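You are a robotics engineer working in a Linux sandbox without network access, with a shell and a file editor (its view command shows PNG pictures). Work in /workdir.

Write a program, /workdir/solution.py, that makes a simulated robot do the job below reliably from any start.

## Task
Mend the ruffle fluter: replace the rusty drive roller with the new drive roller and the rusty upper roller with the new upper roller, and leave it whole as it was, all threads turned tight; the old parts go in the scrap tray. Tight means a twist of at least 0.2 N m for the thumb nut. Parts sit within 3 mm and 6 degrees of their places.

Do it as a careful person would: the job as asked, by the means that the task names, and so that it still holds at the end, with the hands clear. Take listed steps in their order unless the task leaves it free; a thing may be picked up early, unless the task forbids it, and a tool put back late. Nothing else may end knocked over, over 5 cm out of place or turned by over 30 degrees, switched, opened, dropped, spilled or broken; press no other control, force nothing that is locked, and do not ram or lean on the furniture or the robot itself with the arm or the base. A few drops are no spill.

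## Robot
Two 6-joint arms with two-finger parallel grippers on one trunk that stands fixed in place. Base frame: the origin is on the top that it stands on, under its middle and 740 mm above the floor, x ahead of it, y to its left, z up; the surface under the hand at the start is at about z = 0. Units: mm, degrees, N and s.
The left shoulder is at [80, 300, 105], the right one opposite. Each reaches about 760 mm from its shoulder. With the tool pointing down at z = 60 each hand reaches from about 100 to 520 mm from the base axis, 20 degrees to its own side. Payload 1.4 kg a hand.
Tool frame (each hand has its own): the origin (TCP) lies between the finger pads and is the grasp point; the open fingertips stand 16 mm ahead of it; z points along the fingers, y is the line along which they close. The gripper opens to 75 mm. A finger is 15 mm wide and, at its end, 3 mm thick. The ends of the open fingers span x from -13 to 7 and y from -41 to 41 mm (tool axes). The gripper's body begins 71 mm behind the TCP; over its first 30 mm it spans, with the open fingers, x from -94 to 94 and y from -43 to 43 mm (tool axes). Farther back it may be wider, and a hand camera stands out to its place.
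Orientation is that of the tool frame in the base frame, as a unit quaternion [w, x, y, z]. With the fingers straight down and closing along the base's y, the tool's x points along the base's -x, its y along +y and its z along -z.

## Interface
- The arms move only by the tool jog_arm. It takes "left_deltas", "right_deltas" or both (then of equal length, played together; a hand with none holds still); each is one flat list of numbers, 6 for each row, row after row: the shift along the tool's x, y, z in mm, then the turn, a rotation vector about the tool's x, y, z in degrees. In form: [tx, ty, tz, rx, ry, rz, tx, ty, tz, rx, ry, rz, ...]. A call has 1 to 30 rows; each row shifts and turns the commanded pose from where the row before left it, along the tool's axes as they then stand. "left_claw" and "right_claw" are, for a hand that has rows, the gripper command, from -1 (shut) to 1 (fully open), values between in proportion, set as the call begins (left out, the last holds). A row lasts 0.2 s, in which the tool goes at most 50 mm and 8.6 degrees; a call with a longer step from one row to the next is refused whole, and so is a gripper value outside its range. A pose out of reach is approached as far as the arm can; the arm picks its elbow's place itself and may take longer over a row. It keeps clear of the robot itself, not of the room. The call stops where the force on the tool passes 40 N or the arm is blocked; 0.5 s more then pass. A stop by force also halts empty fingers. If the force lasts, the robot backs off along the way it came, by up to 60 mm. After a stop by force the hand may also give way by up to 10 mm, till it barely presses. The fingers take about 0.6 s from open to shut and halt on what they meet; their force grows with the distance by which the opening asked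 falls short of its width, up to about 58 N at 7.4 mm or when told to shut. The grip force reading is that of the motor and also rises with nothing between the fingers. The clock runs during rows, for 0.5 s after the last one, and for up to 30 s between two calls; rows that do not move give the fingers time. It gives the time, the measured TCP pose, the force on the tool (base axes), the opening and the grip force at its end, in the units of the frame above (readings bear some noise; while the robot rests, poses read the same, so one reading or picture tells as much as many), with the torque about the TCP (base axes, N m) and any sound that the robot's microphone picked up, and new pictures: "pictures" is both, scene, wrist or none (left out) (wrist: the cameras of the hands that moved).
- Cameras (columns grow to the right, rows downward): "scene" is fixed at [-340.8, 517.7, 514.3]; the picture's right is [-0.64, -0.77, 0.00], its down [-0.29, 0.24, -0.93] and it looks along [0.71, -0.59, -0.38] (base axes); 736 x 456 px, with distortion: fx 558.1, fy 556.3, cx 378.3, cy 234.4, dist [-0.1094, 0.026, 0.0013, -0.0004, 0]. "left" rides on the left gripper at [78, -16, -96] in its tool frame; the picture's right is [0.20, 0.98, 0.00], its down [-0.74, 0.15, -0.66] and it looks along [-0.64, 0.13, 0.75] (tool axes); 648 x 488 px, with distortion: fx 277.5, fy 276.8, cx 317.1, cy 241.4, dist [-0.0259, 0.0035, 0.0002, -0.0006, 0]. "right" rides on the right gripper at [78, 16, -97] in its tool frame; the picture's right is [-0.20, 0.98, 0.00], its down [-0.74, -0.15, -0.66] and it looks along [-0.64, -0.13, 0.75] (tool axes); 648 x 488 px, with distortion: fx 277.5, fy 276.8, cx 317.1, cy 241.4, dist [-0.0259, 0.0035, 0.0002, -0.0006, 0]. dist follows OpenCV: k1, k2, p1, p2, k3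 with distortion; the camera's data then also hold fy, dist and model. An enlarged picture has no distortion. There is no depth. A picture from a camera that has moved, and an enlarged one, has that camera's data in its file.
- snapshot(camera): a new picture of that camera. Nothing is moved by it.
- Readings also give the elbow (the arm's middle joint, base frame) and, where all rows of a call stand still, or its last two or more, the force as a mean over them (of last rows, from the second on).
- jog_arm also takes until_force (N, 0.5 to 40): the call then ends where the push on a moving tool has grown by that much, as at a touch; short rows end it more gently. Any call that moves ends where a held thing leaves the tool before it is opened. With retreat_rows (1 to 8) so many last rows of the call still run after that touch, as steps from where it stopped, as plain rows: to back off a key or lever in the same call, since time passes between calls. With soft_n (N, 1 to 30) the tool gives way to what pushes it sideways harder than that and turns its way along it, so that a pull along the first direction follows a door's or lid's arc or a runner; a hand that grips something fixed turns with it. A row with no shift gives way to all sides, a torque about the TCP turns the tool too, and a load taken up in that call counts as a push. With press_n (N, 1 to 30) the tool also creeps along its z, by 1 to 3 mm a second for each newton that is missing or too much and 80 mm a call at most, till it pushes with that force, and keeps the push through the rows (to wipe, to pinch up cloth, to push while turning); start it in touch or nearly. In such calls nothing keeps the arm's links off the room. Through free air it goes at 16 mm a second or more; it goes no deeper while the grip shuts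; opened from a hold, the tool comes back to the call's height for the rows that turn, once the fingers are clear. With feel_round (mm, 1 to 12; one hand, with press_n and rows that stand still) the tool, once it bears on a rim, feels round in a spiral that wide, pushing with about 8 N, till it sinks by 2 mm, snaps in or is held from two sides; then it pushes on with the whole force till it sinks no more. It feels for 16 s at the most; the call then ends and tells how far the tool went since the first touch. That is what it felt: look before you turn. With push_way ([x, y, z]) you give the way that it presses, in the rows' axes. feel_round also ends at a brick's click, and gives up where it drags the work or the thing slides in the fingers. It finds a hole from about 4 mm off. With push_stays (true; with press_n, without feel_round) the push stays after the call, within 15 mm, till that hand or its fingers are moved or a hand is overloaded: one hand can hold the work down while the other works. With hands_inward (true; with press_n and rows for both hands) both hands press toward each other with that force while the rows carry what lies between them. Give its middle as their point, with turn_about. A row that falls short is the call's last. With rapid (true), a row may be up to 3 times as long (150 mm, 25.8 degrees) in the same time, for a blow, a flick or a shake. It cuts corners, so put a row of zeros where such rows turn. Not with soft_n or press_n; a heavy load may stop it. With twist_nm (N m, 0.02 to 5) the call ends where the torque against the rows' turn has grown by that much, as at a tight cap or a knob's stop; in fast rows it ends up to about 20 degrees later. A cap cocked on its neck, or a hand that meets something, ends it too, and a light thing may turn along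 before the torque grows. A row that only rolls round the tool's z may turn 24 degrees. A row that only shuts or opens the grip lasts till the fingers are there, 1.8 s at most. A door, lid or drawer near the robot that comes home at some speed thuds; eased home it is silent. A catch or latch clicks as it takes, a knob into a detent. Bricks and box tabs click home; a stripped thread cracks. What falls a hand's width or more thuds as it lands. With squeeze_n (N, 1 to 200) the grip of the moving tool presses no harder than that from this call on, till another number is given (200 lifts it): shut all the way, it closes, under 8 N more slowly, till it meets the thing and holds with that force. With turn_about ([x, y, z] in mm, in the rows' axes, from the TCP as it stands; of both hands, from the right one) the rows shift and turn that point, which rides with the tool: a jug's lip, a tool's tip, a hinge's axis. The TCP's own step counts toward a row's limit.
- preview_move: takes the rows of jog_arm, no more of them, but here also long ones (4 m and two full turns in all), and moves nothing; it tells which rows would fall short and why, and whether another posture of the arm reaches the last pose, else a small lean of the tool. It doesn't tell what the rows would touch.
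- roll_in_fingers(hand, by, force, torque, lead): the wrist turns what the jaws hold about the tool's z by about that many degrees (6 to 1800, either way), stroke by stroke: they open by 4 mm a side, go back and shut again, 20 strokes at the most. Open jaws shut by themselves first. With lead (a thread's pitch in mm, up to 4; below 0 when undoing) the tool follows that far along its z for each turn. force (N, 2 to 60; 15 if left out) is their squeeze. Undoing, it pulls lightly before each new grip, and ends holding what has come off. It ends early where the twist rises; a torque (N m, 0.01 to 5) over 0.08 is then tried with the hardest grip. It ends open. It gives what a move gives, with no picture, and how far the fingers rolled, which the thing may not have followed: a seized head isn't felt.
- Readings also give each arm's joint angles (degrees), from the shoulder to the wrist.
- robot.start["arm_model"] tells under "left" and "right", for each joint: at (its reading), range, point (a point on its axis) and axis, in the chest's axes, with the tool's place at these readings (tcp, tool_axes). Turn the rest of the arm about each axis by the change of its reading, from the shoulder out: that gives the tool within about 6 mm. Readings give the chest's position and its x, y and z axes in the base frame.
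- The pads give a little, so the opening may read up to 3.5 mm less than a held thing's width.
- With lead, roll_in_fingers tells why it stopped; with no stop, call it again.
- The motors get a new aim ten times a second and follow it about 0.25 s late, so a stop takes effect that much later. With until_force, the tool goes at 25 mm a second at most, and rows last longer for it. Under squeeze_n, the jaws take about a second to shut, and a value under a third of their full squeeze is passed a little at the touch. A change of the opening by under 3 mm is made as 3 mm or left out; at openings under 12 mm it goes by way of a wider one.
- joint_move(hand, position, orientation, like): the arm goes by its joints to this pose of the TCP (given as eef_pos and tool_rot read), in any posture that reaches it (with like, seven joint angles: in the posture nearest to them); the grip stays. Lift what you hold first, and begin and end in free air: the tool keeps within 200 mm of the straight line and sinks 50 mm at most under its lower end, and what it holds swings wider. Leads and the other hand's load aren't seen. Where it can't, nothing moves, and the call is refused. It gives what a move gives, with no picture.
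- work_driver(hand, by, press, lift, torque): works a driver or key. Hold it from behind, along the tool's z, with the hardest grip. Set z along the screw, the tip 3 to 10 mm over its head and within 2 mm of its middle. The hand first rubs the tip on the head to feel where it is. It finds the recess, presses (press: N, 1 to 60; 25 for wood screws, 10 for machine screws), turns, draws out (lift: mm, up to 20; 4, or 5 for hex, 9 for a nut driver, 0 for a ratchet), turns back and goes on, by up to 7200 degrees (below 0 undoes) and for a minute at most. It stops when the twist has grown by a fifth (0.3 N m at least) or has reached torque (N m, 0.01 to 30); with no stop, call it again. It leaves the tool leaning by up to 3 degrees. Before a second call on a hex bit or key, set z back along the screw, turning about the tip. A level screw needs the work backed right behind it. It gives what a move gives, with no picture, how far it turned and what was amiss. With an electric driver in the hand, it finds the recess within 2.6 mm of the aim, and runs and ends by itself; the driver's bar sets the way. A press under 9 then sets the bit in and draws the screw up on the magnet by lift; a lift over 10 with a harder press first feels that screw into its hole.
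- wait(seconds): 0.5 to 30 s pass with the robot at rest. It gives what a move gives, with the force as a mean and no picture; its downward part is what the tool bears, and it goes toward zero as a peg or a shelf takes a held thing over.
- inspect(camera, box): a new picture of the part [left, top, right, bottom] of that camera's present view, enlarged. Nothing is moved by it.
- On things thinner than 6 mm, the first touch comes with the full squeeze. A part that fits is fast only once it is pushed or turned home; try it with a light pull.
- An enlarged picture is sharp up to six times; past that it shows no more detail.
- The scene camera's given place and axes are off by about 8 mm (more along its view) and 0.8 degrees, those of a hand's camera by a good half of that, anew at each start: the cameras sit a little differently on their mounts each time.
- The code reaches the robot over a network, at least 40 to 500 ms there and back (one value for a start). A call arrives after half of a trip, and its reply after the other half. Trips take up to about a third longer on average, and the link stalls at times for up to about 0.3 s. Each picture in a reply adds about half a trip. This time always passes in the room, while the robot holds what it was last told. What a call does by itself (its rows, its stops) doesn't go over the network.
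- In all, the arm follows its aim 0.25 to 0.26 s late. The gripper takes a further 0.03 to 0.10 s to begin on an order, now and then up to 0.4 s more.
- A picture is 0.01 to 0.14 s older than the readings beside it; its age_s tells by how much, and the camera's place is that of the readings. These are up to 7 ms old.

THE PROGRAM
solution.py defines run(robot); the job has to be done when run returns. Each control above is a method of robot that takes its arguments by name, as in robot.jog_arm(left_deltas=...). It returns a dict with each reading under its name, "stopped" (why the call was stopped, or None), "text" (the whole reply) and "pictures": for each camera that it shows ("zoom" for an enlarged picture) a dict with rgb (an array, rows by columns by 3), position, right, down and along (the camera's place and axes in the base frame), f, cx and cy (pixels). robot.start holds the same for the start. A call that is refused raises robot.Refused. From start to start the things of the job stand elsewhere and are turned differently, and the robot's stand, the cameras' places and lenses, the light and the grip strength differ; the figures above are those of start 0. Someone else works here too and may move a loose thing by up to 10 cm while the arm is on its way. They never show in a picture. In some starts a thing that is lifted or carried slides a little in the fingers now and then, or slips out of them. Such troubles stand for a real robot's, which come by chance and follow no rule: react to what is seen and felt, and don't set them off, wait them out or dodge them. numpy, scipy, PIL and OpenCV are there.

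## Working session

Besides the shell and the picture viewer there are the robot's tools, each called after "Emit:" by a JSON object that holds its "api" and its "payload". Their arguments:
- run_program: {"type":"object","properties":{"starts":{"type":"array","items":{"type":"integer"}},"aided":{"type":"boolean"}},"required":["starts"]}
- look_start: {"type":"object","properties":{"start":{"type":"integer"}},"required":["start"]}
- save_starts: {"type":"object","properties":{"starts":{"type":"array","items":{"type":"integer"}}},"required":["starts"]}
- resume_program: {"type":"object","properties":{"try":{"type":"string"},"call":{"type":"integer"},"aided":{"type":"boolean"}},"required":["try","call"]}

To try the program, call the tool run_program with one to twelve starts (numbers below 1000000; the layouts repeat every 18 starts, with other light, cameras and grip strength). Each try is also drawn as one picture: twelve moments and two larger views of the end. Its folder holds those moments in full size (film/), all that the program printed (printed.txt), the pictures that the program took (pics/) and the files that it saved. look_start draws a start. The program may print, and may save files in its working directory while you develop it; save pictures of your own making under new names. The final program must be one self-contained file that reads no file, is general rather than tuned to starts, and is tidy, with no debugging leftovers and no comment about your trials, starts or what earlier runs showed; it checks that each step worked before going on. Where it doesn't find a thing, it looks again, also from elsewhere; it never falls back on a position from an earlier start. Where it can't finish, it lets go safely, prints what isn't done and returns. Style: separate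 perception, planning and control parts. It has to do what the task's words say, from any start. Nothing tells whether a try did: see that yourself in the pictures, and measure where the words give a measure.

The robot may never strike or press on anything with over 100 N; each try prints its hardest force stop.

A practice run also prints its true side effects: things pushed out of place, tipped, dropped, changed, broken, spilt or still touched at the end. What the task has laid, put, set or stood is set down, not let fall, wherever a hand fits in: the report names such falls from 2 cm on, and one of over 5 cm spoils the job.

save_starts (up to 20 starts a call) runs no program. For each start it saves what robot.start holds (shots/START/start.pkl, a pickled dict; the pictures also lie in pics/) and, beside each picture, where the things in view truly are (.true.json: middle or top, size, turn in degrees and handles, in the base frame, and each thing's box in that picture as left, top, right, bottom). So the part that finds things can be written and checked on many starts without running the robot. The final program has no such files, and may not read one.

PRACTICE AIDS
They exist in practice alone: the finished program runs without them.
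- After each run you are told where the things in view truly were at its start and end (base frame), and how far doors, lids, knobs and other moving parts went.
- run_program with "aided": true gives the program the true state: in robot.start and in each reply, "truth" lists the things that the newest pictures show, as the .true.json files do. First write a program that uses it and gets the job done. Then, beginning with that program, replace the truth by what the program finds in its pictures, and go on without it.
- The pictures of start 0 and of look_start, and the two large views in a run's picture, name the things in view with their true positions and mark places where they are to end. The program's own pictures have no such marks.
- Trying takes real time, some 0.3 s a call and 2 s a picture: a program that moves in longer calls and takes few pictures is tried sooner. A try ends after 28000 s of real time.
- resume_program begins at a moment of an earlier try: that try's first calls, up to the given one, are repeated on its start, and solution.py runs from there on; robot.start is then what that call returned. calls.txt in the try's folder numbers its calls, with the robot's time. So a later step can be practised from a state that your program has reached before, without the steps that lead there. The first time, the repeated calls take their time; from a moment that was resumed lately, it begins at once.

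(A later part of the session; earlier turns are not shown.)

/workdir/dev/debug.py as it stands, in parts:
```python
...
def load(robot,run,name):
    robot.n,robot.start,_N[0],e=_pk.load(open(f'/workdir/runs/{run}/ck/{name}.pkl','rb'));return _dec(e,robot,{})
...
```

```bash
cd /workdir; cat src/a_geom.py src/b_models.py src/f_eye.py
```

```text
"""Mends the ruffle fluter: both rusty rollers go to the scrap tray, the new ones take their places.

Lengths are in mm and angles in degrees. Poses are 4x4 matrices. The bench frame is that of the
bolted-down fluter: origin under its middle, y along the rollers (the knob at -y), z up.
"""
from collections import namedtuple
from contextlib import suppress
from functools import lru_cache, partial
from itertools import islice

import cv2
import numpy as np
from scipy.optimize import least_squares
from scipy.spatial.transform import Rotation


class Trouble(Exception):
    """A step did not work."""


# ================================================================ geometry

def turn(degrees):
    """Rotation matrix of a rotation vector."""
    return cv2.Rodrigues(np.radians(np.asarray(degrees, float)))[0]


def turn_of(matrix):
    """Rotation vector of a rotation matrix or a pose."""
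    return np.degrees(Rotation.from_matrix(matrix[:3, :3]).as_rotvec())


def angle_of(matrix):
    return np.linalg.norm(turn_of(matrix))


def pose(at=(0, 0, 0), rotation=None):
    result = np.eye(4)
    result[:3, 3] = at
    if rotation is not None:
        result[:3, :3] = rotation
    return result


def inverse(p):
    return pose(-p[:3, :3].T @ p[:3, 3], p[:3, :3].T)


def apply(p, points):
    return np.asarray(points, float) @ p[:3, :3].T + p[:3, 3]


def from_twist(twist):
    return pose(twist[:3], turn(twist[3:]))


def twist_of(p):
    return np.r_[p[:3, 3], turn_of(p)]


def adjoint(p):
    """Carries small twists from the frame of a pose to its parent frame."""
    r = p[:3, :3]
    return np.block([[r, np.radians(np.cross(p[:3, 3], r.T).T)], [np.zeros((3, 3)), r]])


def flat(x, y, z=0.0, yaw=0.0):
    return pose((x, y, z), turn((0, 0, yaw)))


def raised(p, height):
    return pose((0, 0, height)) @ p


def yaw_of(p):
    return np.degrees(np.arctan2(-p[0, 1], p[1, 1]))


def unit(vector):
    return vector / (np.linalg.norm(vector, axis=-1, keepdims=True) + 1e-12)


def angle_between(a, b):
    return np.degrees(np.arccos(np.clip(unit(a) @ unit(b), -1, 1)))


def swing(a, b):
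    """The least rotation that brings direction a to direction b."""
    return turn(unit(np.cross(a, b)) * angle_between(a, b))


def grid(*ticks):
    """Rows of all combinations of the given coordinates; the last one changes fastest."""
    return np.stack(np.meshgrid(*ticks, indexing="ij"), -1).reshape(-1, len(ticks)).astype(float)


def box_corners(low, high):
    return grid(*zip(low, high))


def spread(*deviations):
    """Covariance of independent errors."""
    return np.diag(np.square(np.array(deviations, float)))


def hand_down(at, yaw=0.0, lean=0.0, toward=None):
    """Tool pose with the fingers down, leaning so that they point toward an azimuth.

    At yaw 0 the jaws close along y and the camera looks along +x.
    """
    azimuth = np.radians(yaw if toward is None else toward)
    leaning = turn(lean * np.array([np.sin(azimuth), -np.cos(azimuth), 0]))
    return pose(at, leaning @ turn((0, 0, yaw)) @ np.diag([-1.0, 1.0, -1.0]))


# ================================================================ perception: what things look like

COLOURS = {
    "table": (130, 128, 115), "black": (32, 32, 32), "red": (125, 25, 28), "brass": (135, 98, 25),
    "steel": (175, 175, 170), "rust": (78, 38, 26), "rusty knob": (50, 26, 22),
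    "wood": (155, 103, 52), "blue": (38, 75, 125), "mirror": (175, 175, 170),
}
MATERIALS = list(COLOURS)


def shade(rgb):
    """Log brightness and two log chroma channels: steps in them hardly depend on the light."""
    log = np.log(np.asarray(rgb, np.float32) + 12)
    return np.stack([log.mean(-1), 1.5 * (log[..., 0] - log[..., 1]), log[..., 1] - log[..., 2]], -1)


SHADES = shade(list(COLOURS.values()))
# How far a material's brightness can be relied on: brass ranges from shadow to glare.
STEADINESS = np.array([0.3 if name == "brass" else 1 for name in MATERIALS])
DARK = 4.35

Solid = namedtuple("Solid", "round pose half material bevel")


def block(xs, ys, zs, material, bevel=0.5):
    spans = np.array([xs, ys, zs], float)
    return Solid(False, pose(spans.mean(1)), np.ptp(spans, axis=1) / 2, MATERIALS.index(material), bevel)


def peg(x, y, zs, diameter, material):
    """An upright cylinder."""
    half = np.array([diameter, diameter, np.ptp(zs)]) / 2
    return Solid(True, pose((x, y, np.mean(zs))), half, MATERIALS.index(material), 0)


def shaft(ys, diameter, material):
    """A cylinder on the y axis."""
    return peg(0, 0, ys, diameter, material)._replace(pose=pose((0, np.mean(ys), 0), turn((90, 0, 0))))


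def placed(solids, where):
    return [solid._replace(pose=where @ solid.pose) for solid in solids]


def corners_of(solid):
    return apply(solid.pose, box_corners(-solid.half, solid.half))


def bottom_of(solid):
    steepness = np.abs(solid.pose[2, :3])
    if solid.round:
        steepness[:2] = np.hypot(*steepness[:2]), 0
    return solid.pose[2, 3] - steepness @ solid.half


def gaps(points, solids):
    """How far each point is from the nearest solid; below 0 inside one."""
    least = np.full(len(points), np.inf)
    for solid in solids:
        local = np.abs(apply(inverse(solid.pose), points))
        if solid.round:
            local[:, 0], local[:, 1] = np.hypot(local[:, 0], local[:, 1]), 0
        beyond = local - solid.half
        least = np.minimum(least, np.linalg.norm(np.maximum(beyond, 0), axis=1) + np.minimum(beyond.max(1), 0))
    return least


def overlap(solids, others):
    """How deep solids reach into the bench top or into others; thin ones, such as studs, are passed over."""
    bulky = [other for other in others if other.half.min() > 3.5]
    depths = [-bottom_of(solid) for solid in solids]
    for solid in solids:
        radius = solid.half.min()
        core = (solid.half - radius) * (not solid.round, not solid.round, 1)
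        depths.append(radius - gaps(apply(solid.pose, grid(*np.linspace(-core, core, 5).T)), bulky).min())
    return max(depths)


STUDS = {"left": (-21, 74), "right": (21, -74)}
BASE_TOP, POST_TOP, PLATE_TOP, STUD_TOP = 15.5, 89, 95, 107
NUT_HEIGHT, PITCH, THREAD_LENGTH = 34, 1.0, 6.0


def frame_shape():
    solids = [block((-49.7, 49.7), (-99.7, 99.7), (0, BASE_TOP), "black", 2.5)]
    for end in (-1, 1):
        ys = (61 * end, 85 * end)
        solids += [block((-30, 30), ys, (15, 47), "black"),
                   block((-30, -5.5), ys, (47, POST_TOP), "black"),
                   block((5.5, 30), ys, (47, POST_TOP), "black"),
                   block((-12, 12), (95 * end, 121.8 * end), (0, 6.5), "black"),
                   peg(0, 112 * end, (6.5, 9), 9, "steel")]
    return solids + [peg(x, y, (POST_TOP, STUD_TOP), 6, "steel") for x, y in STUDS.values()]


def yoke_shape():
    """Origin: the middle of the plane that its feet stand on."""
    solids = [block((-7.8, 7.8), (-68, 68), (12.5, 24), "red", 1.5)]
    for end in (-1, 1):
        solids += [block((-30, 30), (61.5 * end, 85 * end), (0, 6), "red"),
                   block((-8, 8), (63 * end, 72 * end), (6, 18), "red", 1)]
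    return solids


def nut_shape():
    """Origin: the mouth of its thread."""
    return [peg(0, 0, (0, 24), 13.8, "brass"), peg(0, 0, (24, NUT_HEIGHT), 25.2, "brass")]


def roller_shape(material, knob):
    """Origin: the middle of the fluted barrel. A steel roller's end faces mirror what lies under them."""
    solids = [shaft((-58.8, 58.8), 27.8, material), shaft((-60.2, 60.2), 24.8, material),
              shaft((60, 84.4), 10, material), shaft((-92 if knob else -84.4, -60), 10, material)]
    if knob:
        solids.append(shaft((-104, -92), 44.5, knob))
    if material == "steel":
        solids += [shaft((60.2 * end, 60.25 * end), 24.9, "mirror") for end in (-1, 1)]
        solids += [shaft((84.95 * end, 85 * end), 8.4, "mirror") for end in (1, -1)[:1 if knob else 2]]
    return solids


def cradle_shape():
    solids = [block((-75, 75), (-100, 100), (0, 8), "wood")]
    for end in (-1, 1):
        ys = (66 * end, 80 * end)
        solids.append(block((-59, 59), ys, (8, 30), "wood"))
        solids += [block((x - 3, x + 3), ys, (30, 37), "wood") for x in (-49, -31, 31, 49)]
    return solids


def tray_shape():
    solids = [block((-108, 108), (-123, 123), (0, 4), "blue")]
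    for end in (-1, 1):
        solids += [block((105 * end, 110 * end), (-120, 120), (0, 30), "blue", 1.5),
                   block((-105, 105), (120 * end, 125 * end), (0, 30), "blue", 1.5)]
    return solids


# The outline of the finger at +y as its camera sees it, with y counted from its pad.
FINGER_OUTLINE = np.array([(7.9, 19.2, -45), (7.3, 6.5, -12.9), (6.7, 2, 14.8), (5.4, -0.2, 15.2),
                           (-4.2, -0.4, 14.8), (-16.5, -0.4, 1), (-36, 0, -22)])
FINGER_HULLS = [np.array([(8, 0, 16), (8, 2.5, 16), (-5, 0, 16), (-5, 2.5, 16), (8, 0, -13), (8, 7, -13),
                          (-30, 0, -13), (-30, 7, -13)]),
                np.array([(8, 0, -13), (8, 7, -13), (-30, 0, -13), (-30, 7, -13), (9, 0, -65), (9, 29, -65),
                          (-94, 0, -55), (-94, 35, -55)])]
GRIPPER_HULL = grid((-94, 8), (-75, 75), (-68, -105))


def on_finger(points, side, opening):
    return (points + (0, opening / 2, 0)) * (1, side, 1)


@lru_cache(None)
def hand_points(opening):
    """Points on the fingers, the gripper's body, the camera and the wrist, in the tool frame."""
    levels, backs, thicknesses = (-60, -45, -13, 16), (-94, -68, -29, -5), (30, 19, 7, 3)
    finger = []
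    for z in (16, 11, 5, -3, -13, -24, -36, -48, -60):
        back, thickness = np.interp(z, levels, backs), np.interp(z, levels, thicknesses)
        finger.append(grid(np.linspace(back, 7, 2 + int((7 - back) / 12)), (0, thickness), z))
    body = grid(np.linspace(-94, 8, 7), np.linspace(-43, 43, 5), (-71, -105))
    camera = grid((35, 65, 95), (-33, 0, 33), (-79, -113))
    wrist = [apply(flat(-44, 0, 0, yaw), grid(30, 0, (-130, -165, -200, -240))) for yaw in range(0, 360, 45)]
    return np.vstack([on_finger(np.vstack(finger), side, opening) for side in (-1, 1)] + [body, camera, *wrist])

# ================================================================ perception: the camera on a wrist

FIXED = spread(*[0.05] * 6)
SURE_FIND = 0.78
Sighting = namedtuple("Sighting", "match where lever expected")
Find = namedtuple("Find", "sighting view where in_view coloured quality")


def looseness(thing, where, shift, yaw, rise=0.3, tilt=0.2):
    """Covariance, in the frame of a thing at a bench pose, of its sliding and turning on its support."""
    lever = adjoint(pose(thing.middle, where[:3, :3].T))
    return lever @ spread(shift, shift, rise, tilt, tilt, yaw) @ lever.T


class Eye:
    """Takes pictures from where its arm stands, and corrects the scene and the arm's belief by them."""

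    def __init__(self, robot, arm, scene):
        self.robot, self.arm, self.scene = robot, arm, scene
        picture = robot.start["pictures"][arm.hand]
        self.wide = View(picture)
        self.tint = tint_of(self.wide)
        self.given_mount = inverse(camera_pose(picture)) @ reading_pose(robot.start, arm.hand)
        self.mount = self.given_mount

    @property
    def camera(self):
        return self.arm.tool @ inverse(self.mount)

    def look(self, points=None):
        """A picture, enlarged to the given bench points where there are any."""
        hand = self.arm.hand
        if points is None:
            picture = self.robot.snapshot(camera=hand)["pictures"][hand]
        else:
            picture = self.robot.inspect(camera=hand, box=self._box_round(points))["pictures"]["zoom"]
        self.arm.read(camera_pose(picture) @ self.given_mount)
        view = View(picture, self.tint)
        view.hide_gripper(self.mount, self.arm.opening)
        return view

    def _box_round(self, points):
        whole = self.wide.size
        pixels = np.clip(self.wide.project(apply(inverse(self.camera), points)), 0, whole)
        size = whole * np.clip((np.ptp(pixels, axis=0) / whole).max() * 1.1, 1 / 6, 1)
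        corner = np.clip((pixels.min(0) + pixels.max(0) - size) / 2, 0, whole - size)
        return [int(value) for value in (*corner, *(corner + size))]

    def calibrate(self):
        """Finds how the camera sits on its mount from the outline of the fingers. Tells whether it could."""
        opening = self.arm.opening
        tips = [on_finger(FINGER_OUTLINE, side, opening + 30) for side in (-1, 1)]
        view = self.look(apply(self.arm.tool, np.vstack(tips + [[(20, 0, 30)]])))
        view.free[:] = 1
        lever = adjoint(inverse(self.given_mount))
        found = match(view, lambda tool: finger_edges(view, tool, opening), self.given_mount,
                      lever @ spread(3.5, 3.5, 5, 0.3, 0.3, 0.3) @ lever.T)
        if found.score > 0.7:
            self.mount = found.pose
        return found.score > 0.7

    def fit(self, view, solids, where, covariance, others):
        """Fits solids near a bench pose, allowing for the covariance of that and for the doubt about the arm."""
        belief, to_camera = self.arm.belief, inverse(self.camera)
        lever = -adjoint(inverse(where) @ self.arm.tool) @ belief.sensitivity(self.arm.angles)
        expected = lever @ belief.covariance @ lever.T + covariance
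        found = match(view, edges_of(view, solids, placed(others, to_camera)), to_camera @ where, expected)
        return Sighting(found, where, lever, expected)

    def accept(self, sighting):
        """Corrects the belief by a fit, and returns the bench pose of what was fitted."""
        innovation = twist_of(inverse(sighting.where) @ self.camera @ sighting.match.pose)
        self.arm.belief.learn(sighting.lever, sighting.expected, innovation, sighting.match.covariance)
        return self.camera @ sighting.match.pose

    def anchor(self, view=None):
        """Corrects the belief by the sight of the bolted-down fluter. Tells whether that was seen."""
        parts = self.scene.fluter()
        sighting = self.fit(view or self.look(), self.scene.solids(parts), np.eye(4), FIXED,
                            self.scene.solids_besides(parts))
        if sighting.match.score >= GOOD_FIT:
            self.accept(sighting)
        return sighting.match.score >= GOOD_FIT

    def find_fluter(self):
        """Ties a belief that knows only the robot's frame to the bench. Tells whether it could."""
        arm, yoke, view = self.arm, self.scene.yoke, self.look()
        camera = self.camera
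        for pixels in patches(view, camera, yoke.material, 2 * yoke.area)[:4]:
            arm.belief = Belief(arm.chain, footprint(on_level(view, camera, pixels, yoke.centre[2] + 4)))
            if self.anchor(view):
                return True
        arm.belief = Belief(arm.chain, np.eye(4))
        return False

    def weigh(self, view, thing, where, *leeway):
        """Fits a thing near a pose, and rates the fit by its edges, its colours and how much of it is in view."""
        others = self.scene.solids_besides([thing])
        sighting = self.fit(view, thing.solids, where, looseness(thing, where, *leeway), others)
        found = sighting.match
        in_view, coloured = coverage(view, placed(thing.solids, found.pose), placed(others, inverse(self.camera)))
        return Find(sighting, view, self.camera @ found.pose, in_view, coloured,
                    found.score * coloured * (0.3 + 0.7 * in_view))

    def spot(self, thing, shift, yaw, rise=0.3, tilt=0.2, doubt=0.0):
        """Looks at a thing where it is believed to rest. Tells whether it is there; doubt asks for a better fit."""
        if thing.askew:
            rise, tilt = max(rise, 3), max(tilt, 4)
        find = self.weigh(self.look(thing.corners(4 + shift)), thing, thing.pose, shift, yaw, rise, tilt)
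        if find.sighting.match.score < thing.good_fit + doubt or find.coloured < 0.5:
            return False
        self.scene.update(thing, self.accept(find.sighting))
        return True

    def gauge(self, thing):
        """Measures how a held thing lies between the fingers, where it may have slid. Tells whether it could."""
        view = self.look(thing.corners(10))
        lever = adjoint(inverse(thing.grip) @ pose((0, 0, 8)))
        others = placed(self.scene.solids_besides([thing]), inverse(self.camera))
        best = None
        for slide, swivel, cant in ((2.5, 3, 0.6), (6, 10, 200 / thing.size)):
            found = match(view, edges_of(view, thing.solids, others), self.mount @ thing.grip,
                          lever @ spread(slide, 0.6, slide, cant, swivel, cant) @ lever.T)
            if best is None or found.score > best.score + 0.03:
                best = found
            if best.score > 0.78:
                break
        if best.score >= GOOD_FIT:
            thing.grip = inverse(self.mount) @ best.pose
        return best.score >= GOOD_FIT

    def slid_to(self, where, height):
        """A pose that looks nearly the same from here: moved along the line of sight to a height."""
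        sight = where[:3, 3] - self.camera[:3, 3]
        return pose(sight * (height - where[2, 3]) / sight[2]) @ where

    def guesses(self, view, thing, pixels):
        """Poses of a thing that would give a patch: on the bench top, or on top of something else."""
        supports = [] if isinstance(thing, Stand) else self.scene.supports()
        found = []
        for support, height in [(None, 0)] + supports:
            height += support.pose[2, 3] if support else 0
            place = footprint(on_level(view, self.camera, pixels, height + apply(thing.resting(), thing.middle)[2]))
            if support:
                likely = support.covers(place[:3, 3], 10)
            else:
                likely = not any(other.covers(place[:3, 3], -20) for other, _ in supports)
            if likely and 0 < (inverse(self.arm.belief.robot_frame) @ place)[0, 3] < thing.depth:
                found += [raised(place, height) @ way for way in thing.ways_to_lie()]
        return found

    def sight(self, thing, doubt):
        """Looks for a lost thing all over the view: at its haunts, and at patches of its colour.

        A clear sight ends its being lost. Returns the bench point of the best glimpse, if there was any.
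        """
        view = self.look()
        self.anchor(view)
        groups = [group for group in self.scene.haunts(thing)
                  if view.shows(apply(inverse(self.camera), thing.corners(0, group[0]))).any()]
        outlines = patches(view, self.camera, thing.material, thing.area, self.scene.solids_besides([thing]))
        groups += islice(filter(None, (self.guesses(view, thing, pixels) for pixels in outlines)), 3)
        best, level = self._best_find(thing, groups)
        if best is None:
            return None
        if best.sighting.match.score > thing.good_fit + doubt and min(best.in_view, best.coloured) > 0.57:
            where = self.accept(best.sighting)
            thing.stayed = thing.pose is not None and thing.is_at(where, 5, 8)
            thing.askew = not level
            self.scene.update(thing, where)
        return apply(best.where, thing.middle)

    def _best_find(self, thing, groups):
        """The best fit to groups of guesses, if any is plausible, and whether it has the thing lying level."""
        finds, best = [], None
        for guesses in groups:
            view = self.look(thing.corners(20, guesses[0]))
            finds += [self.weigh(view, thing, guess, 0.05 * thing.size + 3, 8) for guess in guesses]
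            finds = sorted((find for find in finds if find.coloured > 0.3), key=lambda find: -find.quality)
            best = next((find for find in finds if self._has_room(thing, find.where)), None)
            if best and best.quality > SURE_FIND:
                return best, True
        if finds and not isinstance(thing, Stand):
            finds = sorted(finds[:3] + self._seesawed(thing, finds[0]), key=lambda find: -find.quality)
            for find in sorted((self._propped(thing, find) for find in finds[:3]), key=lambda find: -find.quality):
                if self._has_room(thing, find.where) and find.quality > (best.quality + 0.08 if best else 0):
                    return find, False
        return best, True

    def _seesawed(self, thing, find):
        """Fits that look like a find, but have one end of a long thing lying on something higher."""
        finds = []
        for tilt in thing.seesaw_tilts:
            where = find.where @ pose(thing.middle, turn((tilt, 0, 0))) @ pose(-thing.middle)
            where = self.slid_to(where, where[2, 3] + thing.bottom(find.where) - thing.bottom(where))
            finds.append(self.weigh(find.view, thing, where, 6, 4, 1.5, 2.5))
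        return finds

    def _propped(self, thing, find):
        """A find, bettered by letting the thing rise and tilt."""
        for _ in range(4):
            freer = self.weigh(find.view, thing, find.where, 4, 8, 6, 600 / thing.size)
            sinks = self._has_room(thing, find.where) and not self._has_room(thing, freer.where)
            if sinks or freer.quality < find.quality + 0.01:
                break
            find = freer
        return find

    def _has_room(self, thing, where):
        """Whether a thing so placed is neither sunk in the bench top nor in anything that it could not push aside."""
        lesser = [other for other in self.scene.things if other is thing or other.size < thing.size / 3]
        others = [] if isinstance(thing, Stand) else self.scene.solids_besides(lesser)
        return overlap(placed(thing.solids, where), others) < 5.5
```

```bash
cd /workdir; ls runs | tail -3; ls runs/030* | head -20; cat dev/lg.sh; cat dev/mk.sh; cat dev/x8.py
```

```text
030_start72
030_start74
030_start75
runs/030_start45:
calls.txt
ck
film
film.png
fits
log.txt
pics
printed.txt
rec
solution.py

runs/030_start47:
calls.txt
ck
film
film.png
fits
log.txt
pics
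#!/bin/bash
sed -e "s/'\(left\|right\)_deltas'://; s/jog_arm //; s/\(_claw': -\?[01]\.[0-9]\?[0-9]\?\)[0-9]*/\1/; s/np.float64//g; s/array//g; s/(1, \[0.0, 0.0, 0.0, 0.0, 0.0, 0.0\])//" "$@" | cut -c1-${W:-220}
#!/bin/bash
# usage: mk.sh [run step [until]] ; EXP=file adds an experiment
cd /workdir; cat src/*.py dev/debug.py dev/job.py > solution.py
if [ -n "$1" ] && [ "$1" != - ]; then echo "RESUME=('$1','$2')" >> solution.py; grep "CHECKPOINT $2 " runs/$1/log.txt; else echo "RESUME=None" >> solution.py; fi
echo "UNTIL=${3:-99}" >> solution.py
[ -n "$EXP" ] && cat dev/$EXP >> solution.py
python3 -m py_compile solution.py; date
PLAN=[[(4,'drop',.55),(8,'drop',.6)],[(4,'drop',0),(7,'drop',0)],[(5,'drop',0),(9,'drop',.6)],[(6,'drop',.5),(10,'drop',1)],
[(7,'drop',.6),(11,'drop',.7)],[(8,'drop',1),(3,'drop',0)],[(9,'drop',1),(2,'drop',.1)],[(7,'drop',1),(5,'drop',.55)],
[(7,'move','cradle',(-50,-60,20)),(5,'move','tray',(50,-50,10)),(9,'move','yoke',(-30,80,25))],[(6,'drop',0),(8,'drop',0)],
[(7,'move','new_drive',(-80,-40,20)),(8,'drop',.8),(6,'move','tray',(-60,50,-10))],[(6,'drop',.25),(11,'drop',1)]]

# ---- fault injection: (step index, kind, argument)
def _claim():
    for i in range(100):
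        try: _os.close(_os.open(f'/workdir/dev/claims/{i}',_os.O_CREAT|_os.O_EXCL));return i
        except FileExistsError: pass
_FAULTS=PLAN[_claim()%len(PLAN)];log('FAULTS',_FAULTS)
_ARMED=[None];_STEP=[-1];_FAULTS=list(_FAULTS)
_insist=Job.insist
def insist(self,step):
    _STEP[0]+=1
    for f in [f for f in _FAULTS if f[0]==_STEP[0] and f[1]=='move']:
        _FAULTS.remove(f);th=getattr(self.scene,f[2]);log('!! INJECT',f)
        self.scene.update(th,flat(*f[3][:2])@th.pose@flat(0,0,0,f[3][2]))
    return _insist(self,step)
Job.insist=insist
_hover=Job.hover
def hover(self,arm,part,where):
    for f in [f for f in _FAULTS if f[0]==_STEP[0] and f[1]=='drop'][:1]:
        _FAULTS.remove(f);self.use(arm);_ARMED[0]=f[2]
    return _hover(self,arm,part,where)
Job.hover=hover
_follow=Arm.follow
def follow(self,path,**k):
    if _ARMED[0] is None: return _follow(self,path,**k)
    n=int(round(_ARMED[0]*len(path)));log('!! INJECT drop',_ARMED[0],n,len(path));_ARMED[0]=None
    if n: _follow(self,path[:n],**k)
    self.grip(min(75,self.opening+22));self.robot.wait(seconds=1.5);self.grip(0)
    return 'slipped' if self.opening<EMPTY_OPENING else _follow(self,path[n:] or path[-1:],**k)
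Arm.follow=follow
```

```bash
cd /workdir; cat dev/job.py; cat dev/debug.py; cat dev/ed.py
```

```text
# ---- development runner
_DEPTH=[0];_JOB=[None]
def _short(a):
    if isinstance(a,(Arm,)): return a.hand
    if isinstance(a,Thing): return a.name
    if isinstance(a,np.ndarray): return str(twist_of(a).round(1).tolist()) if a.shape==(4,4) else str(a.round(1).tolist())
    if isinstance(a,float): return f'{a:.1f}'
    if isinstance(a,(View,)): return 'view'
    if isinstance(a,(tuple,list)): return '('+','.join(_short(x) for x in a)+')'
    if callable(a): return ''
    return str(a)
_ORG=[None]
def _truth(job,th):
    r=job.arms[0].robot;T=getattr(r,'truth',None)
    if not T or th.pose is None: return ''
    if _ORG[0] is None: _ORG[0]=_origin(job)
    key={'yoke':'fluter yoke','cradle':'roller cradle'}.get(th.name,'thumb nut' if 'nut' in th.name else th.name)
    c=apply(th.pose,(th.low+th.high)/2)+_ORG[0]
    c=[(np.linalg.norm(c-t['centre']),(c-t['centre']).round(1).tolist(),t['tilt']) for t in T if t['name']==key and 'centre' in t]
    return f' err{min(c)[1]} tilt{min(c)[2]}' if c else ' (no truth)'
def _origin(job):
    o=inverse(job.arms[0].belief.robot_frame)[:3,3];return np.array([260 if o[0]<285 else 310,50*round(o[1]/50),0])
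def _wrap(cls,name):
    f=getattr(cls,name)
    def g(self,*a,**k):
        quiet=cls is not Job or name in('gauge','check_held','swing','use','expect','locate','insist','in_tray')
        if not quiet: log('>'*(_DEPTH[0]+1),name,*map(_short,a))
        _DEPTH[0]+=1
        try: o=f(self,*a,**k)
        except Trouble as e:
            if not hasattr(e,'told'): log('!!',name,e,'call',_JOB[0].arms[0].robot.n);e.told=1
            raise
        finally: _DEPTH[0]-=1
        th=[x for x in a if isinstance(x,Thing)]
        if (cls is Eye or name=='seat') and th: log('  =',name,th[0].name,_short(o),_short(th[0].pose),_truth(_JOB[0],th[0]),('grip '+_short(th[0].grip)) if th[0].holder else '')
        if cls is Planner: log('  =',name,_short(o))
        if name=='anchor' and not o: log('  = anchor False')
        return o
    setattr(cls,name,g)
for _n,_f in list(Job.__dict__.items()):
    if callable(_f) and not _n.startswith('_') and _n!='steps': _wrap(Job,_n)
for _n in('spot','gauge','sight','anchor'): _wrap(Eye,_n)
_wrap(Planner,'transfer')
_steps=Job.steps
def run_dev(robot,resume=None,until=99):
    robot=Spy(robot);first=0;job=None
    if resume: job,first=load(robot,*resume)
    init=Job.__init__
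    def steps(self):
        _JOB[0]=self
        def mk(i,step):
            def go():
                if i<first or i>until: return
                step()
                if i<12: save(robot,str(i+1),(self,i+1))
            return go
        return [(n,mk(i,s)) for i,(n,s) in enumerate(_steps(self))]
    Job.steps=steps
    if job is not None:
        def init(self,r): self.__dict__=job.__dict__
        Job.__init__=init
    _run(robot)
_run=run
def run(robot): run_dev(robot,RESUME,UNTIL)
_drag0=Arm._drag
def _drag(self,path,touching=False,**k):
    try: return _drag0(self,path,touching,**k)
    finally:
        path=self._within_limits(path);r=np.abs(path[-1]-self.angles).max()
        if not touching and r>1.2: log(f'  RESID {r:.1f} n{len(path)}',(path[-1]-self.angles).round(1))
Arm._drag=_drag

# ---- development hooks
import pickle as _pk, os as _os, time as _time
_LOG=open('log.txt','w')
np.set_printoptions(suppress=True,linewidth=200,precision=2)
class Spy:
    def __init__(s,robot): s._r=robot;s.start=robot.start;s.Refused=robot.Refused;s.n=0;s.last=robot.start
    def __getattr__(s,name):
        f=getattr(s._r,name)
        def call(**kw):
            o=f(**kw);s.n+=1;_rec(s.n,name,kw,o)
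            if 'truth' in o: s.truth=o['truth']
            if name not in('snapshot','inspect'):
                s.last=o;h='left' if 'left_deltas' in kw or kw.get('hand')=='left' else 'right'
                extra=[l for l in o['text'].split('\n') if not l.startswith(('left_','right_','chest','time_s')) and 'joints allow' not in l]
                k={a:(b if 'deltas' not in a else (len(b)//6,np.reshape(b,(-1,6)).sum(0).round(1).tolist())) for a,b in kw.items()}
                log(f"  #{s.n} t{o.get('time_s')} {name} {k} -> p{o.get(h+'_eef_pos')} F{o.get(h+'_contact_force')} M{o.get(h+'_ft_torque')} op{o.get(h+'_opening')} g{o.get(h+'_gripper_force')} {o['stopped'] or ''} {' | '.join(extra)}")
            else: s.pic=next(iter(o['pictures'].values()))
            return o
        return call
def _rec(n,name,kw,o):
    _os.makedirs('rec',exist_ok=True);o=dict(o)
    if o.get('pictures'): o['pictures']={k:{**p,'rgb':cv2.imencode('.jpg',np.asarray(p['rgb']),[1,97,cv2.IMWRITE_JPEG_SAMPLING_FACTOR,cv2.IMWRITE_JPEG_SAMPLING_FACTOR_444])[1]} for k,p in o['pictures'].items()}
    _pk.dump((name,kw,o),open(f'rec/{n:04d}.pkl','wb'))
def _enc(o,seen):
    if isinstance(o,Spy): return ('@robot',)
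    if isinstance(o,tuple) and hasattr(o,'_fields'): return ('@nt',type(o).__name__,[_enc(x,seen) for x in o])
    if isinstance(o,(list,tuple)): return ('@seq',type(o).__name__,[_enc(x,seen) for x in o])
    if isinstance(o,dict): return ('@dict',[(_enc(k,seen),_enc(v,seen)) for k,v in o.items()])
    if type(o).__module__==Spy.__module__ and hasattr(o,'__dict__'):
        if id(o) in seen: return ('@ref',id(o))
        seen.add(id(o));return ('@obj',id(o),type(o).__name__,[(k,_enc(v,seen)) for k,v in o.__dict__.items()])
    return ('@raw',o)
def _dec(e,robot,seen):
    k=e[0]
    if k=='@robot': return robot
    if k=='@nt': return globals()[e[1]](*[_dec(x,robot,seen) for x in e[2]])
    if k=='@seq': return {'list':list,'tuple':tuple}[e[1]](_dec(x,robot,seen) for x in e[2])
    if k=='@dict': return {_dec(a,robot,seen):_dec(v,robot,seen) for a,v in e[1]}
    if k=='@ref': return seen[e[1]]
    if k=='@obj':
        o=seen[e[1]]=object.__new__(globals()[e[2]])
        for a,v in e[3]: o.__dict__[a]=_dec(v,robot,seen)
        return o
    return e[1]
def save(robot,name,state):
    _os.makedirs('ck',exist_ok=True);log(f'CHECKPOINT {name} call {robot.n}')
    _pk.dump((robot.n,robot.start,_N[0],_enc(state,set())),open(f'ck/{name}.pkl','wb'))
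def load(robot,run,name):
    robot.n,robot.start,_N[0],e=_pk.load(open(f'/workdir/runs/{run}/ck/{name}.pkl','rb'));return _dec(e,robot,{})
def log(*a): print(*a,file=_LOG,flush=True)
_match=match;_edges_of=edges_of;_N=[0]
def edges_of(view,solids,others=()):
    f=_edges_of(view,solids,others);f.args=([tuple(s) for s in solids],[tuple(s) for s in others]);return f
def match(view,edges_at,prior,cov):
    t=_time.time();m=_match(view,edges_at,prior,cov);_N[0]+=1;_os.makedirs('fits',exist_ok=True)
    log(f'  fit{_N[0]} score {m.score:.2f} n{m.count} f{view.focal:.0f} d{twist_of(inverse(prior)@m.pose).round(1)} sd{np.sqrt(np.diag(m.covariance)).round(1)} {_time.time()-t:.1f}s')
    im=((view.rgb/255.)**.7*255).astype(np.uint8)
    for p in edges_at(m.pose).pixels: cv2.circle(im,tuple((p*8).astype(int)),8,(0,255,255),-1,cv2.LINE_AA,3)
    cv2.imwrite(f'fits/{_N[0]:03d}.jpg',im[...,::-1])
    if hasattr(edges_at,'args'):
        _pk.dump(dict(png=cv2.imencode('.png',view.rgb)[1],free=cv2.imencode('.png',view.free)[1],f=view.focal,c=view.centre,args=edges_at.args,prior=prior,cov=cov,found=tuple(m)),open(f'fits/{_N[0]:03d}.pkl','wb'))
    return m
def sub(p,*pairs):
    p='/workdir/src/'+p;s=open(p).read()
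    for a,b in pairs:
        assert s.count(a)==1,(p,a,s.count(a))
        s=s.replace(a,b)
    open(p,'w').write(s)
def between(p,a,b,new):
    p='/workdir/src/'+p;s=open(p).read();i=s.index(a);j=s.index(b,i) if b else len(s)
    open(p,'w').write(s[:i]+new+s[j:])
```

```bash
cd /workdir; n=$(grep -n "INJECT" runs/030_start45/log.txt | head -3); echo "$n"; grep -n '!!' runs/030_start45/log.txt | head -8; L=$(grep -n 'held up' runs/030_start45/log.txt | head -1 | cut -d: -f1); sed -n "$((L-22)),$((L+22))p" runs/030_start45/log.txt | grep -v '^  fit' | W=190 dev/lg.sh
```

```text
476:!! INJECT drop 0.25 4 15
476:!! INJECT drop 0.25 4 15
482:!! hover a part slipped from the right hand call 299
532:!! hover the right arm was held up call 322
539:!! lift the right arm was held up call 324
546:!! lift the right arm was held up call 326
553:!! lift the right arm was held up call 328
560:!! lift the right arm was held up call 330
567:!! lift the right arm was held up call 332
>>>> reach_for rusty drive roller ([-28.8, -278.4, 21.4, -4.0, 0.4, -15.1],[-33.9, -297.3, 21.6, -0.7, -4.0, 164.9])
  = transfer (right,[-0.0, 1.9, 5.7, 117.6, 117.6, -18.6],[-33.9, -297.3, 21.6, -0.7, -4.0, 164.9],True)
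  #311 t580.7 {'right_claw': 0.28,  } -> p[309.0, -89.1, 190.5] F[2.3, 3.7, 2.4] M[0.04, 0.04, 0.0] op48.0 g0.0  
  #312 t585.8 { (22, [-120.1, 107.6, 156.5, -19.8, -6.9, -79.7])} -> p[213.9, 81.1, 81.8] F[-2.0, -3.5, 0.5] M[-0.11, 0.01, -0.05] op48.0 g0.0  
  = spot rusty drive roller True [-94.7, 88.2, 26.4, -0.3, 0.7, -144.2]  err[0.6, 3.2, 4.5] tilt89 
  #314 t588.8 { (5, [14.3, -7.6, 47.2, -0.2, -1.9, -0.3])} -> p[209.3, 79.2, 33.3] F[-1.3, -1.2, 2.6] M[-0.17, -0.01, 0.0] op47.8 g0.1  
  RESID 2.6 n5 [-0.   0.6 -0.4 -2.6  0.8 -0.2]
  = spot rusty drive roller True [-96.0, 88.5, 25.5, -0.5, 1.1, -144.6]  err[0.3, 4.5, 3.6] tilt89 
  #316 t591.0 { (1, [-2.8, -8.2, 3.3, 2.3, -0.1, 0.3])} -> p[209.8, 80.4, 28.8] F[-3.4, -5.2, 3.7] M[0.1, -0.12, 0.07] op47.5 g0.1  
  RESID 1.9 n1 [-0.2  0.2 -0.4 -1.9  0.4 -0.4]
  #317 t591.8 { (1, [-6.6, -12.5, -3.7, 2.3, -1.1, -1.7])} -> p[213.1, 84.9, 28.1] F[-5.3, -10.0, 0.4] M[0.15, -0.08, -0.02] op47.5 g0.0  
  #318 t592.6 { (1, [-2.2, -4.2, -1.1, 0.9, -0.3, -0.3])} -> p[218.0, 90.8, 28.3] F[-2.0, -2.6, 0.9] M[-0.08, 0.07, -0.06] op47.5 g0.0  
  #319 t593.4 { (1, [-0.3, 2.6, -1.3, -0.4, -0.1, 0.2])} -> p[217.9, 90.7, 28.5] F[-1.0, 0.2, 2.3] M[-0.08, 0.0, 0.06] op47.5 g0.0  
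  #320 t594.9 {'right_claw': -1.0,  } -> p[217.1, 94.1, 28.8] F[-2.2, -2.5, 0.9] M[-0.04, 0.01, -0.1] op27.6 g54.0  
>>>> lift right rusty drive roller
  #321 t595.9 { (2, [-8.2, -2.1, -18.9, 0.9, -0.5, -0.1])} -> p[218.9, 96.0, 32.7] F[1.1, 1.9, -4.6] M[-0.07, 0.02, -0.04] op27.6 g53.6  
  RESID 2.5 n2 [ 0.1 -0.7 -1.5  2.5 -0.1  0. ]
>>> hover right rusty drive roller [-33.9, -297.3, 141.6, -0.7, -4.0, 164.9]
  #322 t602.0 { (26, [355.4, 48.5, -253.6, 18.1, -0.2, 47.3])} -> p[282.8, -290.2, 132.3] F[-0.6, -1.5, -1.5] M[-0.06, 0.12, 0.01] op27.6 g54.1  
  RESID 4.1 n26 [ 0.6  1.1 -4.1  3.9  2.1  0.3]
!! hover the right arm was held up call 322
>> free_hand
  #323 t602.8 { (1, [0.9, 1.2, 12.8, 0.4, -1.8, 0.1])} -> p[284.0, -285.8, 118.4] F[3.4, -1.2, -0.4] M[-0.11, 0.08, 0.03] op27.6 g53.8  
>>> put_aside right rusty drive roller
>>>> lift right rusty drive roller
  #324 t607.7 { (2, [-3.4, -0.3, -0.2, -0.4, -0.9, 0.1])} -> p[284.0, -283.6, 115.8] F[-1.3, 0.4, -5.4] M[-0.1, -0.02, 0.03] op27.6 g53.7  
  RESID 4.1 n2 [ 0.3 -0.  -4.1  3.9  1.2  0.1]
!! lift the right arm was held up call 324
>> free_hand
  #325 t608.5 { (1, [4.4, 0.9, 18.0, 0.1, -1.6, 0.1])} -> p[285.4, -278.9, 103.0] F[3.9, -2.8, 0.7] M[-0.09, 0.12, 0.06] op27.6 g54.0  
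>>> put_aside right rusty drive roller
>>>> lift right rusty drive roller
  #326 t613.4 { (2, [-4.5, -0.8, -3.1, 0.5, -0.9, -0.3])} -> p[285.3, -277.3, 100.5] F[-2.6, 2.2, -6.8] M[-0.16, -0.06, -0.04] op27.6 g53.6  
  RESID 4.0 n2 [ 0.4 -0.3 -3.9  4.   1.   0.1]
!! lift the right arm was held up call 326
>> free_hand
  #327 t614.2 { (1, [6.0, 1.3, 19.6, -0.5, -1.4, 0.3])} -> p[287.5, -273.0, 88.5] F[2.3, -1.9, -0.9] M[-0.09, 0.08, 0.03] op27.6 g54.1  
>>> put_aside right rusty drive roller
>>>> lift right rusty drive roller
  #328 t618.8 { (2, [-5.6, -2.0, -4.9, 1.1, -0.9, -0.7])} -> p[287.2, -270.5, 87.0] F[1.6, -1.0, -5.9] M[-0.17, -0.03, 0.05] op27.6 g54.2  
  RESID 4.2 n2 [ 0.  -0.2 -3.8  4.2  0.9 -0.2]
!! lift the right arm was held up call 328
>> free_hand
```

```bash
cd /workdir; cat > dev/rec.py <<'E'
import pickle,sys
for n in sys.argv[2:]:
    name,kw,o=pickle.load(open(f'/workdir/runs/{sys.argv[1]}/rec/{int(n):04d}.pkl','rb'))
    h='left' if 'left_deltas' in kw else 'right'
    print(n,name,o.get('stopped'),' | '.join(l for l in o['text'].split('\n') if not l.startswith(('chest',)) and not l.startswith('left_' if h=='right' else 'right_')))
E
python3 dev/rec.py 030_start45 321 322 323 324 326; cat src/e_kin.py
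```

```text
321 jog_arm None time_s: 595.9 | right_eef_pos: [218.9, 96.0, 32.7] | right_tool_rot: [-0.086, 0.883, -0.433, -0.159] | right_contact_force: [1.1, 1.9, -4.6] | right_ft_torque: [-0.07, 0.02, -0.04] | right_opening: 27.6 | right_gripper_force: 53.6 | right_joint angles: [66.2, 30.8, 0.0, 85.6, 52.5, 72.2, -59.8] | right_elbow: [122.9, -158.0, 331.9] | right joints allow a turn about the tool's z of: [180.0, -50.0]
322 jog_arm None time_s: 602.0 | right_eef_pos: [282.8, -290.2, 132.3] | right_tool_rot: [0.173, -0.61, 0.763, 0.125] | right_contact_force: [-0.6, -1.5, -1.5] | right_ft_torque: [-0.06, 0.12, 0.01] | right_opening: 27.6 | right_gripper_force: 54.1 | right_joint angles: [-4.9, -14.0, 0.0, 114.5, 74.7, 65.8, -81.1] | right_elbow: [15.9, -296.0, 361.0] | right joints allow a turn about the tool's z of: [220.0, -30.0]
323 jog_arm None time_s: 602.8 | right_eef_pos: [284.0, -285.8, 118.4] | right_tool_rot: [0.182, -0.609, 0.761, 0.133] | right_contact_force: [3.4, -1.2, -0.4] | right_ft_torque: [-0.11, 0.08, 0.03] | right_opening: 27.6 | right_gripper_force: 53.8 | right_joint angles: [-4.8, -14.1, 0.0, 117.9, 71.2, 64.3, -81.0] | right_elbow: [15.9, -296.0, 361.0] | right joints allow a turn about the tool's z of: [220.0, -30.0]
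324 jog_arm None time_s: 607.7 | right_eef_pos: [284.0, -283.6, 115.8] | right_tool_rot: [0.188, -0.606, 0.76, 0.141] | right_contact_force: [-1.3, 0.4, -5.4] | right_ft_torque: [-0.1, -0.02, 0.03] | right_opening: 27.6 | right_gripper_force: 53.7 | right_joint angles: [-5.0, -14.1, 0.0, 118.6, 70.6, 63.3, -81.1] | right_elbow: [15.9, -296.0, 361.0] | right joints allow a turn about the tool's z of: [220.0, -30.0]
326 jog_arm None time_s: 613.4 | right_eef_pos: [285.3, -277.3, 100.5] | right_tool_rot: [0.203, -0.603, 0.756, 0.153] | right_contact_force: [-2.6, 2.2, -6.8] | right_ft_torque: [-0.16, -0.06, -0.04] | right_opening: 27.6 | right_gripper_force: 53.6 | right_joint angles: [-5.1, -14.1, 0.0, 122.5, 66.4, 60.9, -80.9] | right_elbow: [15.9, -296.0, 361.0] | right joints allow a turn about the tool's z of: [220.0, -30.0]

# ================================================================ perception: where the hands are

JOINTS = [0, 1, 3, 4, 5, 6]
# The elbow is neither stretched nor folded all the way, and the shoulder does not swing the arm into the mast.
ELBOW_RANGE, INWARD_SWING = (25, 155), 88


def reading_pose(reply, hand):
    w, x, y, z = reply[hand + "_tool_rot"]
    return pose(reply[hand + "_eef_pos"], Rotation.from_quat([x, y, z, w]).as_matrix())


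class Chain:
    """An arm as its readings describe it, in the robot's base frame."""

    def __init__(self, start, hand):
        model, chest = start["arm_model"][hand], np.array(start["chest position"])
        self.rest = np.array(model["at"])[JOINTS]
        self.low, self.high = np.array(model["range"], float)[JOINTS].T
        self.low[2], self.high[2] = ELBOW_RANGE
        self.low[0], self.high[0] = (-INWARD_SWING, 120) if hand == "left" else (-120, INWARD_SWING)
        self.points = np.array(model["point"])[JOINTS] + chest
        self.axes = unit(np.array(model["axis"])[JOINTS])
        self.tool = pose(model["tcp"] + chest, Rotation.from_matrix(np.array(model["tool_axes"]).T).as_matrix())

    def forward(self, angles):
        """The tool's pose, and its twist (in its own axes) for a degree of each joint."""
        link, twists = np.eye(4), []
        for point, axis, angle in zip(self.points, self.axes, angles - self.rest):
            twists.append(adjoint(link @ pose(point)) @ np.r_[0, 0, 0, axis])
            link = link @ pose(point) @ pose(rotation=turn(axis * angle)) @ pose(-point)
        tool = link @ self.tool
        return tool, adjoint(inverse(tool)) @ np.array(twists).T

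    def solve(self, target, angles):
        """The joint angles for a tool pose, starting from the given ones; limits are not applied."""
        for _ in range(40):
            tool, jacobian = self.forward(angles)
            step = np.linalg.lstsq(jacobian, twist_of(inverse(tool) @ target), rcond=None)[0]
            angles = angles + step / max(1, np.abs(step).max() / 20)
            if np.abs(step).max() < 0.003:
                break
        return (angles + 180) % 360 - 180


class Belief:
    """Where a tool truly is on the bench, given its readings: a Kalman filter fed by pictures.

    The state holds an offset and a play for each joint, a shift of the arm's foot with its turn about z,
    and a shift of the tool.
    """

    def __init__(self, chain, bench):
        self.chain, self.base = chain, inverse(bench)
        self.state = np.zeros(19)
        self.covariance = spread(*[1.8] * 6, *[0.15] * 6, 20, 20, 8, 5, 2, 2, 2)
        self.slack = np.zeros(6)

    def _parts(self, state):
        offsets = state[:6] + state[6:12] * self.slack
        return flat(*state[12:16]) @ self.base, offsets, pose(state[16:])

    @property
    def robot_frame(self):
        return self._parts(self.state)[0]

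    @property
    def limits(self):
        """The joints' limits as readings: an offset brings one of a joint's stops nearer."""
        offsets = self.state[:6]
        return self.chain.low + np.maximum(-offsets - 1, 0), self.chain.high - np.maximum(offsets - 1, 0)

    def tool(self, angles, state=None):
        foot, offsets, tip = self._parts(self.state if state is None else state)
        return foot @ self.chain.forward(angles + offsets)[0] @ tip

    def angles(self, target, near):
        foot, offsets, tip = self._parts(self.state)
        return self.chain.solve(inverse(foot) @ target @ inverse(tip), near + offsets) - offsets

    def sensitivity(self, angles):
        back = inverse(self.tool(angles))
        return np.array([twist_of(back @ self.tool(angles, self.state + 0.01 * step)) / 0.01
                         for step in np.eye(len(self.state))]).T

    def moved(self, change):
        self.slack = np.clip(self.slack + change / 0.3, -1, 1)
        travel = np.abs(change)
        self.loosen(np.sqrt(0.07 ** 2 * np.minimum(travel, 1) + 0.025 ** 2 * travel))

    def loosen(self, degrees):
        self.covariance[:6, :6] += spread(*degrees * np.ones(6))

    def learn(self, lever, expected, innovation, remaining):
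        """Takes in a fit that moved a pose by innovation and cut its covariance from expected to remaining."""
        gain = self.covariance @ lever.T @ np.linalg.inv(expected)
        self.state = self.state + gain @ innovation
        self.covariance = self.covariance - gain @ (expected - remaining) @ gain.T
```

```bash
cd /workdir; L=$(grep -n '!!' runs/030_start47/log.txt | sed -n 3p | cut -d: -f1); grep -n '!!' runs/030_start47/log.txt | head -6; sed -n "$((L-16)),$((L+16))p" runs/030_start47/log.txt | grep -v '^  fit' | W=170 dev/lg.sh; ls runs/030_start47/film
```

```text
442:!! INJECT drop 0.55 9 17
448:!! hover a part slipped from the right hand call 284
494:!! reach_for the right hand does not get to the rusty upper roller call 304
500:!! free_hand the right arm was held up call 307
506:!! free_hand the right arm was held up call 310
515:!! transfer no hand can take the rusty upper roller where it has to go call 313
  #296 t496.3 {'right_claw': 0.28,  } -> p[337.2, -185.2, 193.9] F[2.3, 1.2, 1.1] M[0.07, -0.02, 0.06] op48.0 g0.0  
  #297 t499.0 { (10, [-55.7, 48.8, 132.0, -4.0, 5.6, -25.3])} -> p[369.7, -115.7, 76.7] F[2.8, 1.4, 2.6] M[-0.03, 0.09, -0.03] op48.0 g0.0  
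  = spot rusty upper roller True [57.8, -111.0, 25.1, -9.0, 3.2, -41.0]  err[0.8, 0.0, 2.1] tilt81 
  #299 t501.6 { (5, [-1.1, 4.4, 47.7, -0.0, -1.9, 0.6])} -> p[376.7, -117.4, 38.0] F[3.2, -2.9, 6.5] M[0.31, 0.45, 0.02] op47.7 g0.0  
  RESID 1.3 n5 [ 0.8  0.6  1.3 -1.1 -0.5  0.5]
  = spot rusty upper roller True [56.0, -107.3, 25.5, -9.5, 2.5, -41.4]  err[-3.0, 4.7, 2.5] tilt81 
  #301 t503.0 { (2, [0.7, 5.8, 5.1, 1.2, 0.7, 0.1])} -> p[377.1, -117.9, 38.2] F[4.2, -6.6, 9.0] M[0.94, 0.47, 0.16] op47.4 g0.1  
  RESID 1.5 n2 [ 1.1  0.9  0.8 -0.7 -0.4  1.5]
  #302 t504.0 { (2, [-0.4, 10.2, 5.3, -1.1, 0.4, 0.2])} -> p[376.5, -117.1, 38.2] F[9.4, -5.1, 12.7] M[1.02, 0.85, 0.12] op47.1 g0.1  
  RESID 1.3 n2 [ 1.2  1.   0.6 -0.5 -0.5  1.3]
  #303 t505.0 { (2, [0.1, 8.0, 5.2, -0.4, 0.7, -0.0])} -> p[377.0, -117.5, 39.4] F[8.0, -8.0, 15.3] M[1.19, 1.02, 0.22] op46.8 g0.2  
  RESID 1.9 n2 [ 0.8  1.2  0.5 -0.4 -1.9  0.8]
  #304 t505.9 { (2, [-0.4, 9.6, 6.1, -1.9, 0.5, -0.1])} -> p[376.4, -116.9, 39.2] F[6.6, -13.9, 17.3] M[1.59, 0.95, 0.25] op46.5 g0.0  
  RESID 2.0 n2 [ 0.8  1.2  0.4 -0.3 -2.   0.7]
!! reach_for the right hand does not get to the rusty upper roller call 304
>> free_hand
  #305 t506.7 { (1, [-0.5, -7.4, -8.7, 1.0, -0.7, -0.1])} -> p[376.8, -117.7, 39.5] F[8.7, -8.6, 13.3] M[0.94, 1.09, 0.08] op46.8 g0.1  
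  #306 t507.5 {'right_claw': 0.24,  } -> p[376.8, -117.6, 39.4] F[7.3, -9.0, 14.0] M[1.18, 0.94, 0.11] op46.8 g0.1  
  #307 t508.8 { (4, [-5.4, -5.0, -65.7, 0.1, -0.5, 0.0])} -> p[366.6, -107.3, 75.8] F[-4.4, -7.1, -3.4] M[0.04, -0.09, 0.06] op47.7 g0.1  
  RESID 3.0 n4 [-1.5 -1.7 -3.   2.4  1.3 -1.4]
!! free_hand the right arm was held up call 307
>> free_hand
  #308 t509.6 { (1, [1.9, 16.0, 28.3, -2.0, 2.3, -0.1])} -> p[366.3, -105.7, 74.9] F[6.9, -6.5, 10.7] M[0.43, 0.38, 0.1] op47.4 g0.2  
  #309 t510.4 {'right_claw': 0.26,  } -> p[366.3, -105.8, 74.9] F[6.0, -4.9, 11.4] M[0.36, 0.52, 0.06] op47.1 g0.1  
  #310 t511.7 { (4, [-3.2, -2.6, -57.2, -0.2, 0.6, -0.0])} -> p[364.0, -96.8, 103.1] F[-4.1, -7.5, -4.8] M[0.0, -0.02, 0.04] op47.7 g0.1  
  RESID 3.3 n4 [-0.7 -2.9 -3.2  3.3  1.3 -0.4]
!! free_hand the right arm was held up call 310
>> free_hand
  #311 t512.5 { (1, [-4.5, 10.3, 29.8, -1.8, 1.6, -0.5])} -> p[365.4, -81.9, 93.4] F[4.5, -1.7, 7.7] M[-0.03, 0.25, -0.02] op47.7 g0.1  
  #312 t513.3 {'right_claw': 0.27,  } -> p[365.1, -82.1, 93.5] F[5.1, -2.6, 7.3] M[0.05, 0.2, 0.01] op47.7 g0.0  
  #313 t514.8 { (4, [-13.5, 5.4, -56.4, 0.5, -6.3, 0.2])} -> p[357.0, -68.0, 126.8] F[2.9, 2.7, 0.0] M[-0.06, -0.06, 0.07] op48.0 g0.0  
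00_0s.png
01_31s.png
02_47s.png
03_74s.png
04_129s.png
05_163s.png
06_195s.png
07_248s.png
08_313s.png
09_394s.png
10_460s.png
11_582s.png
```

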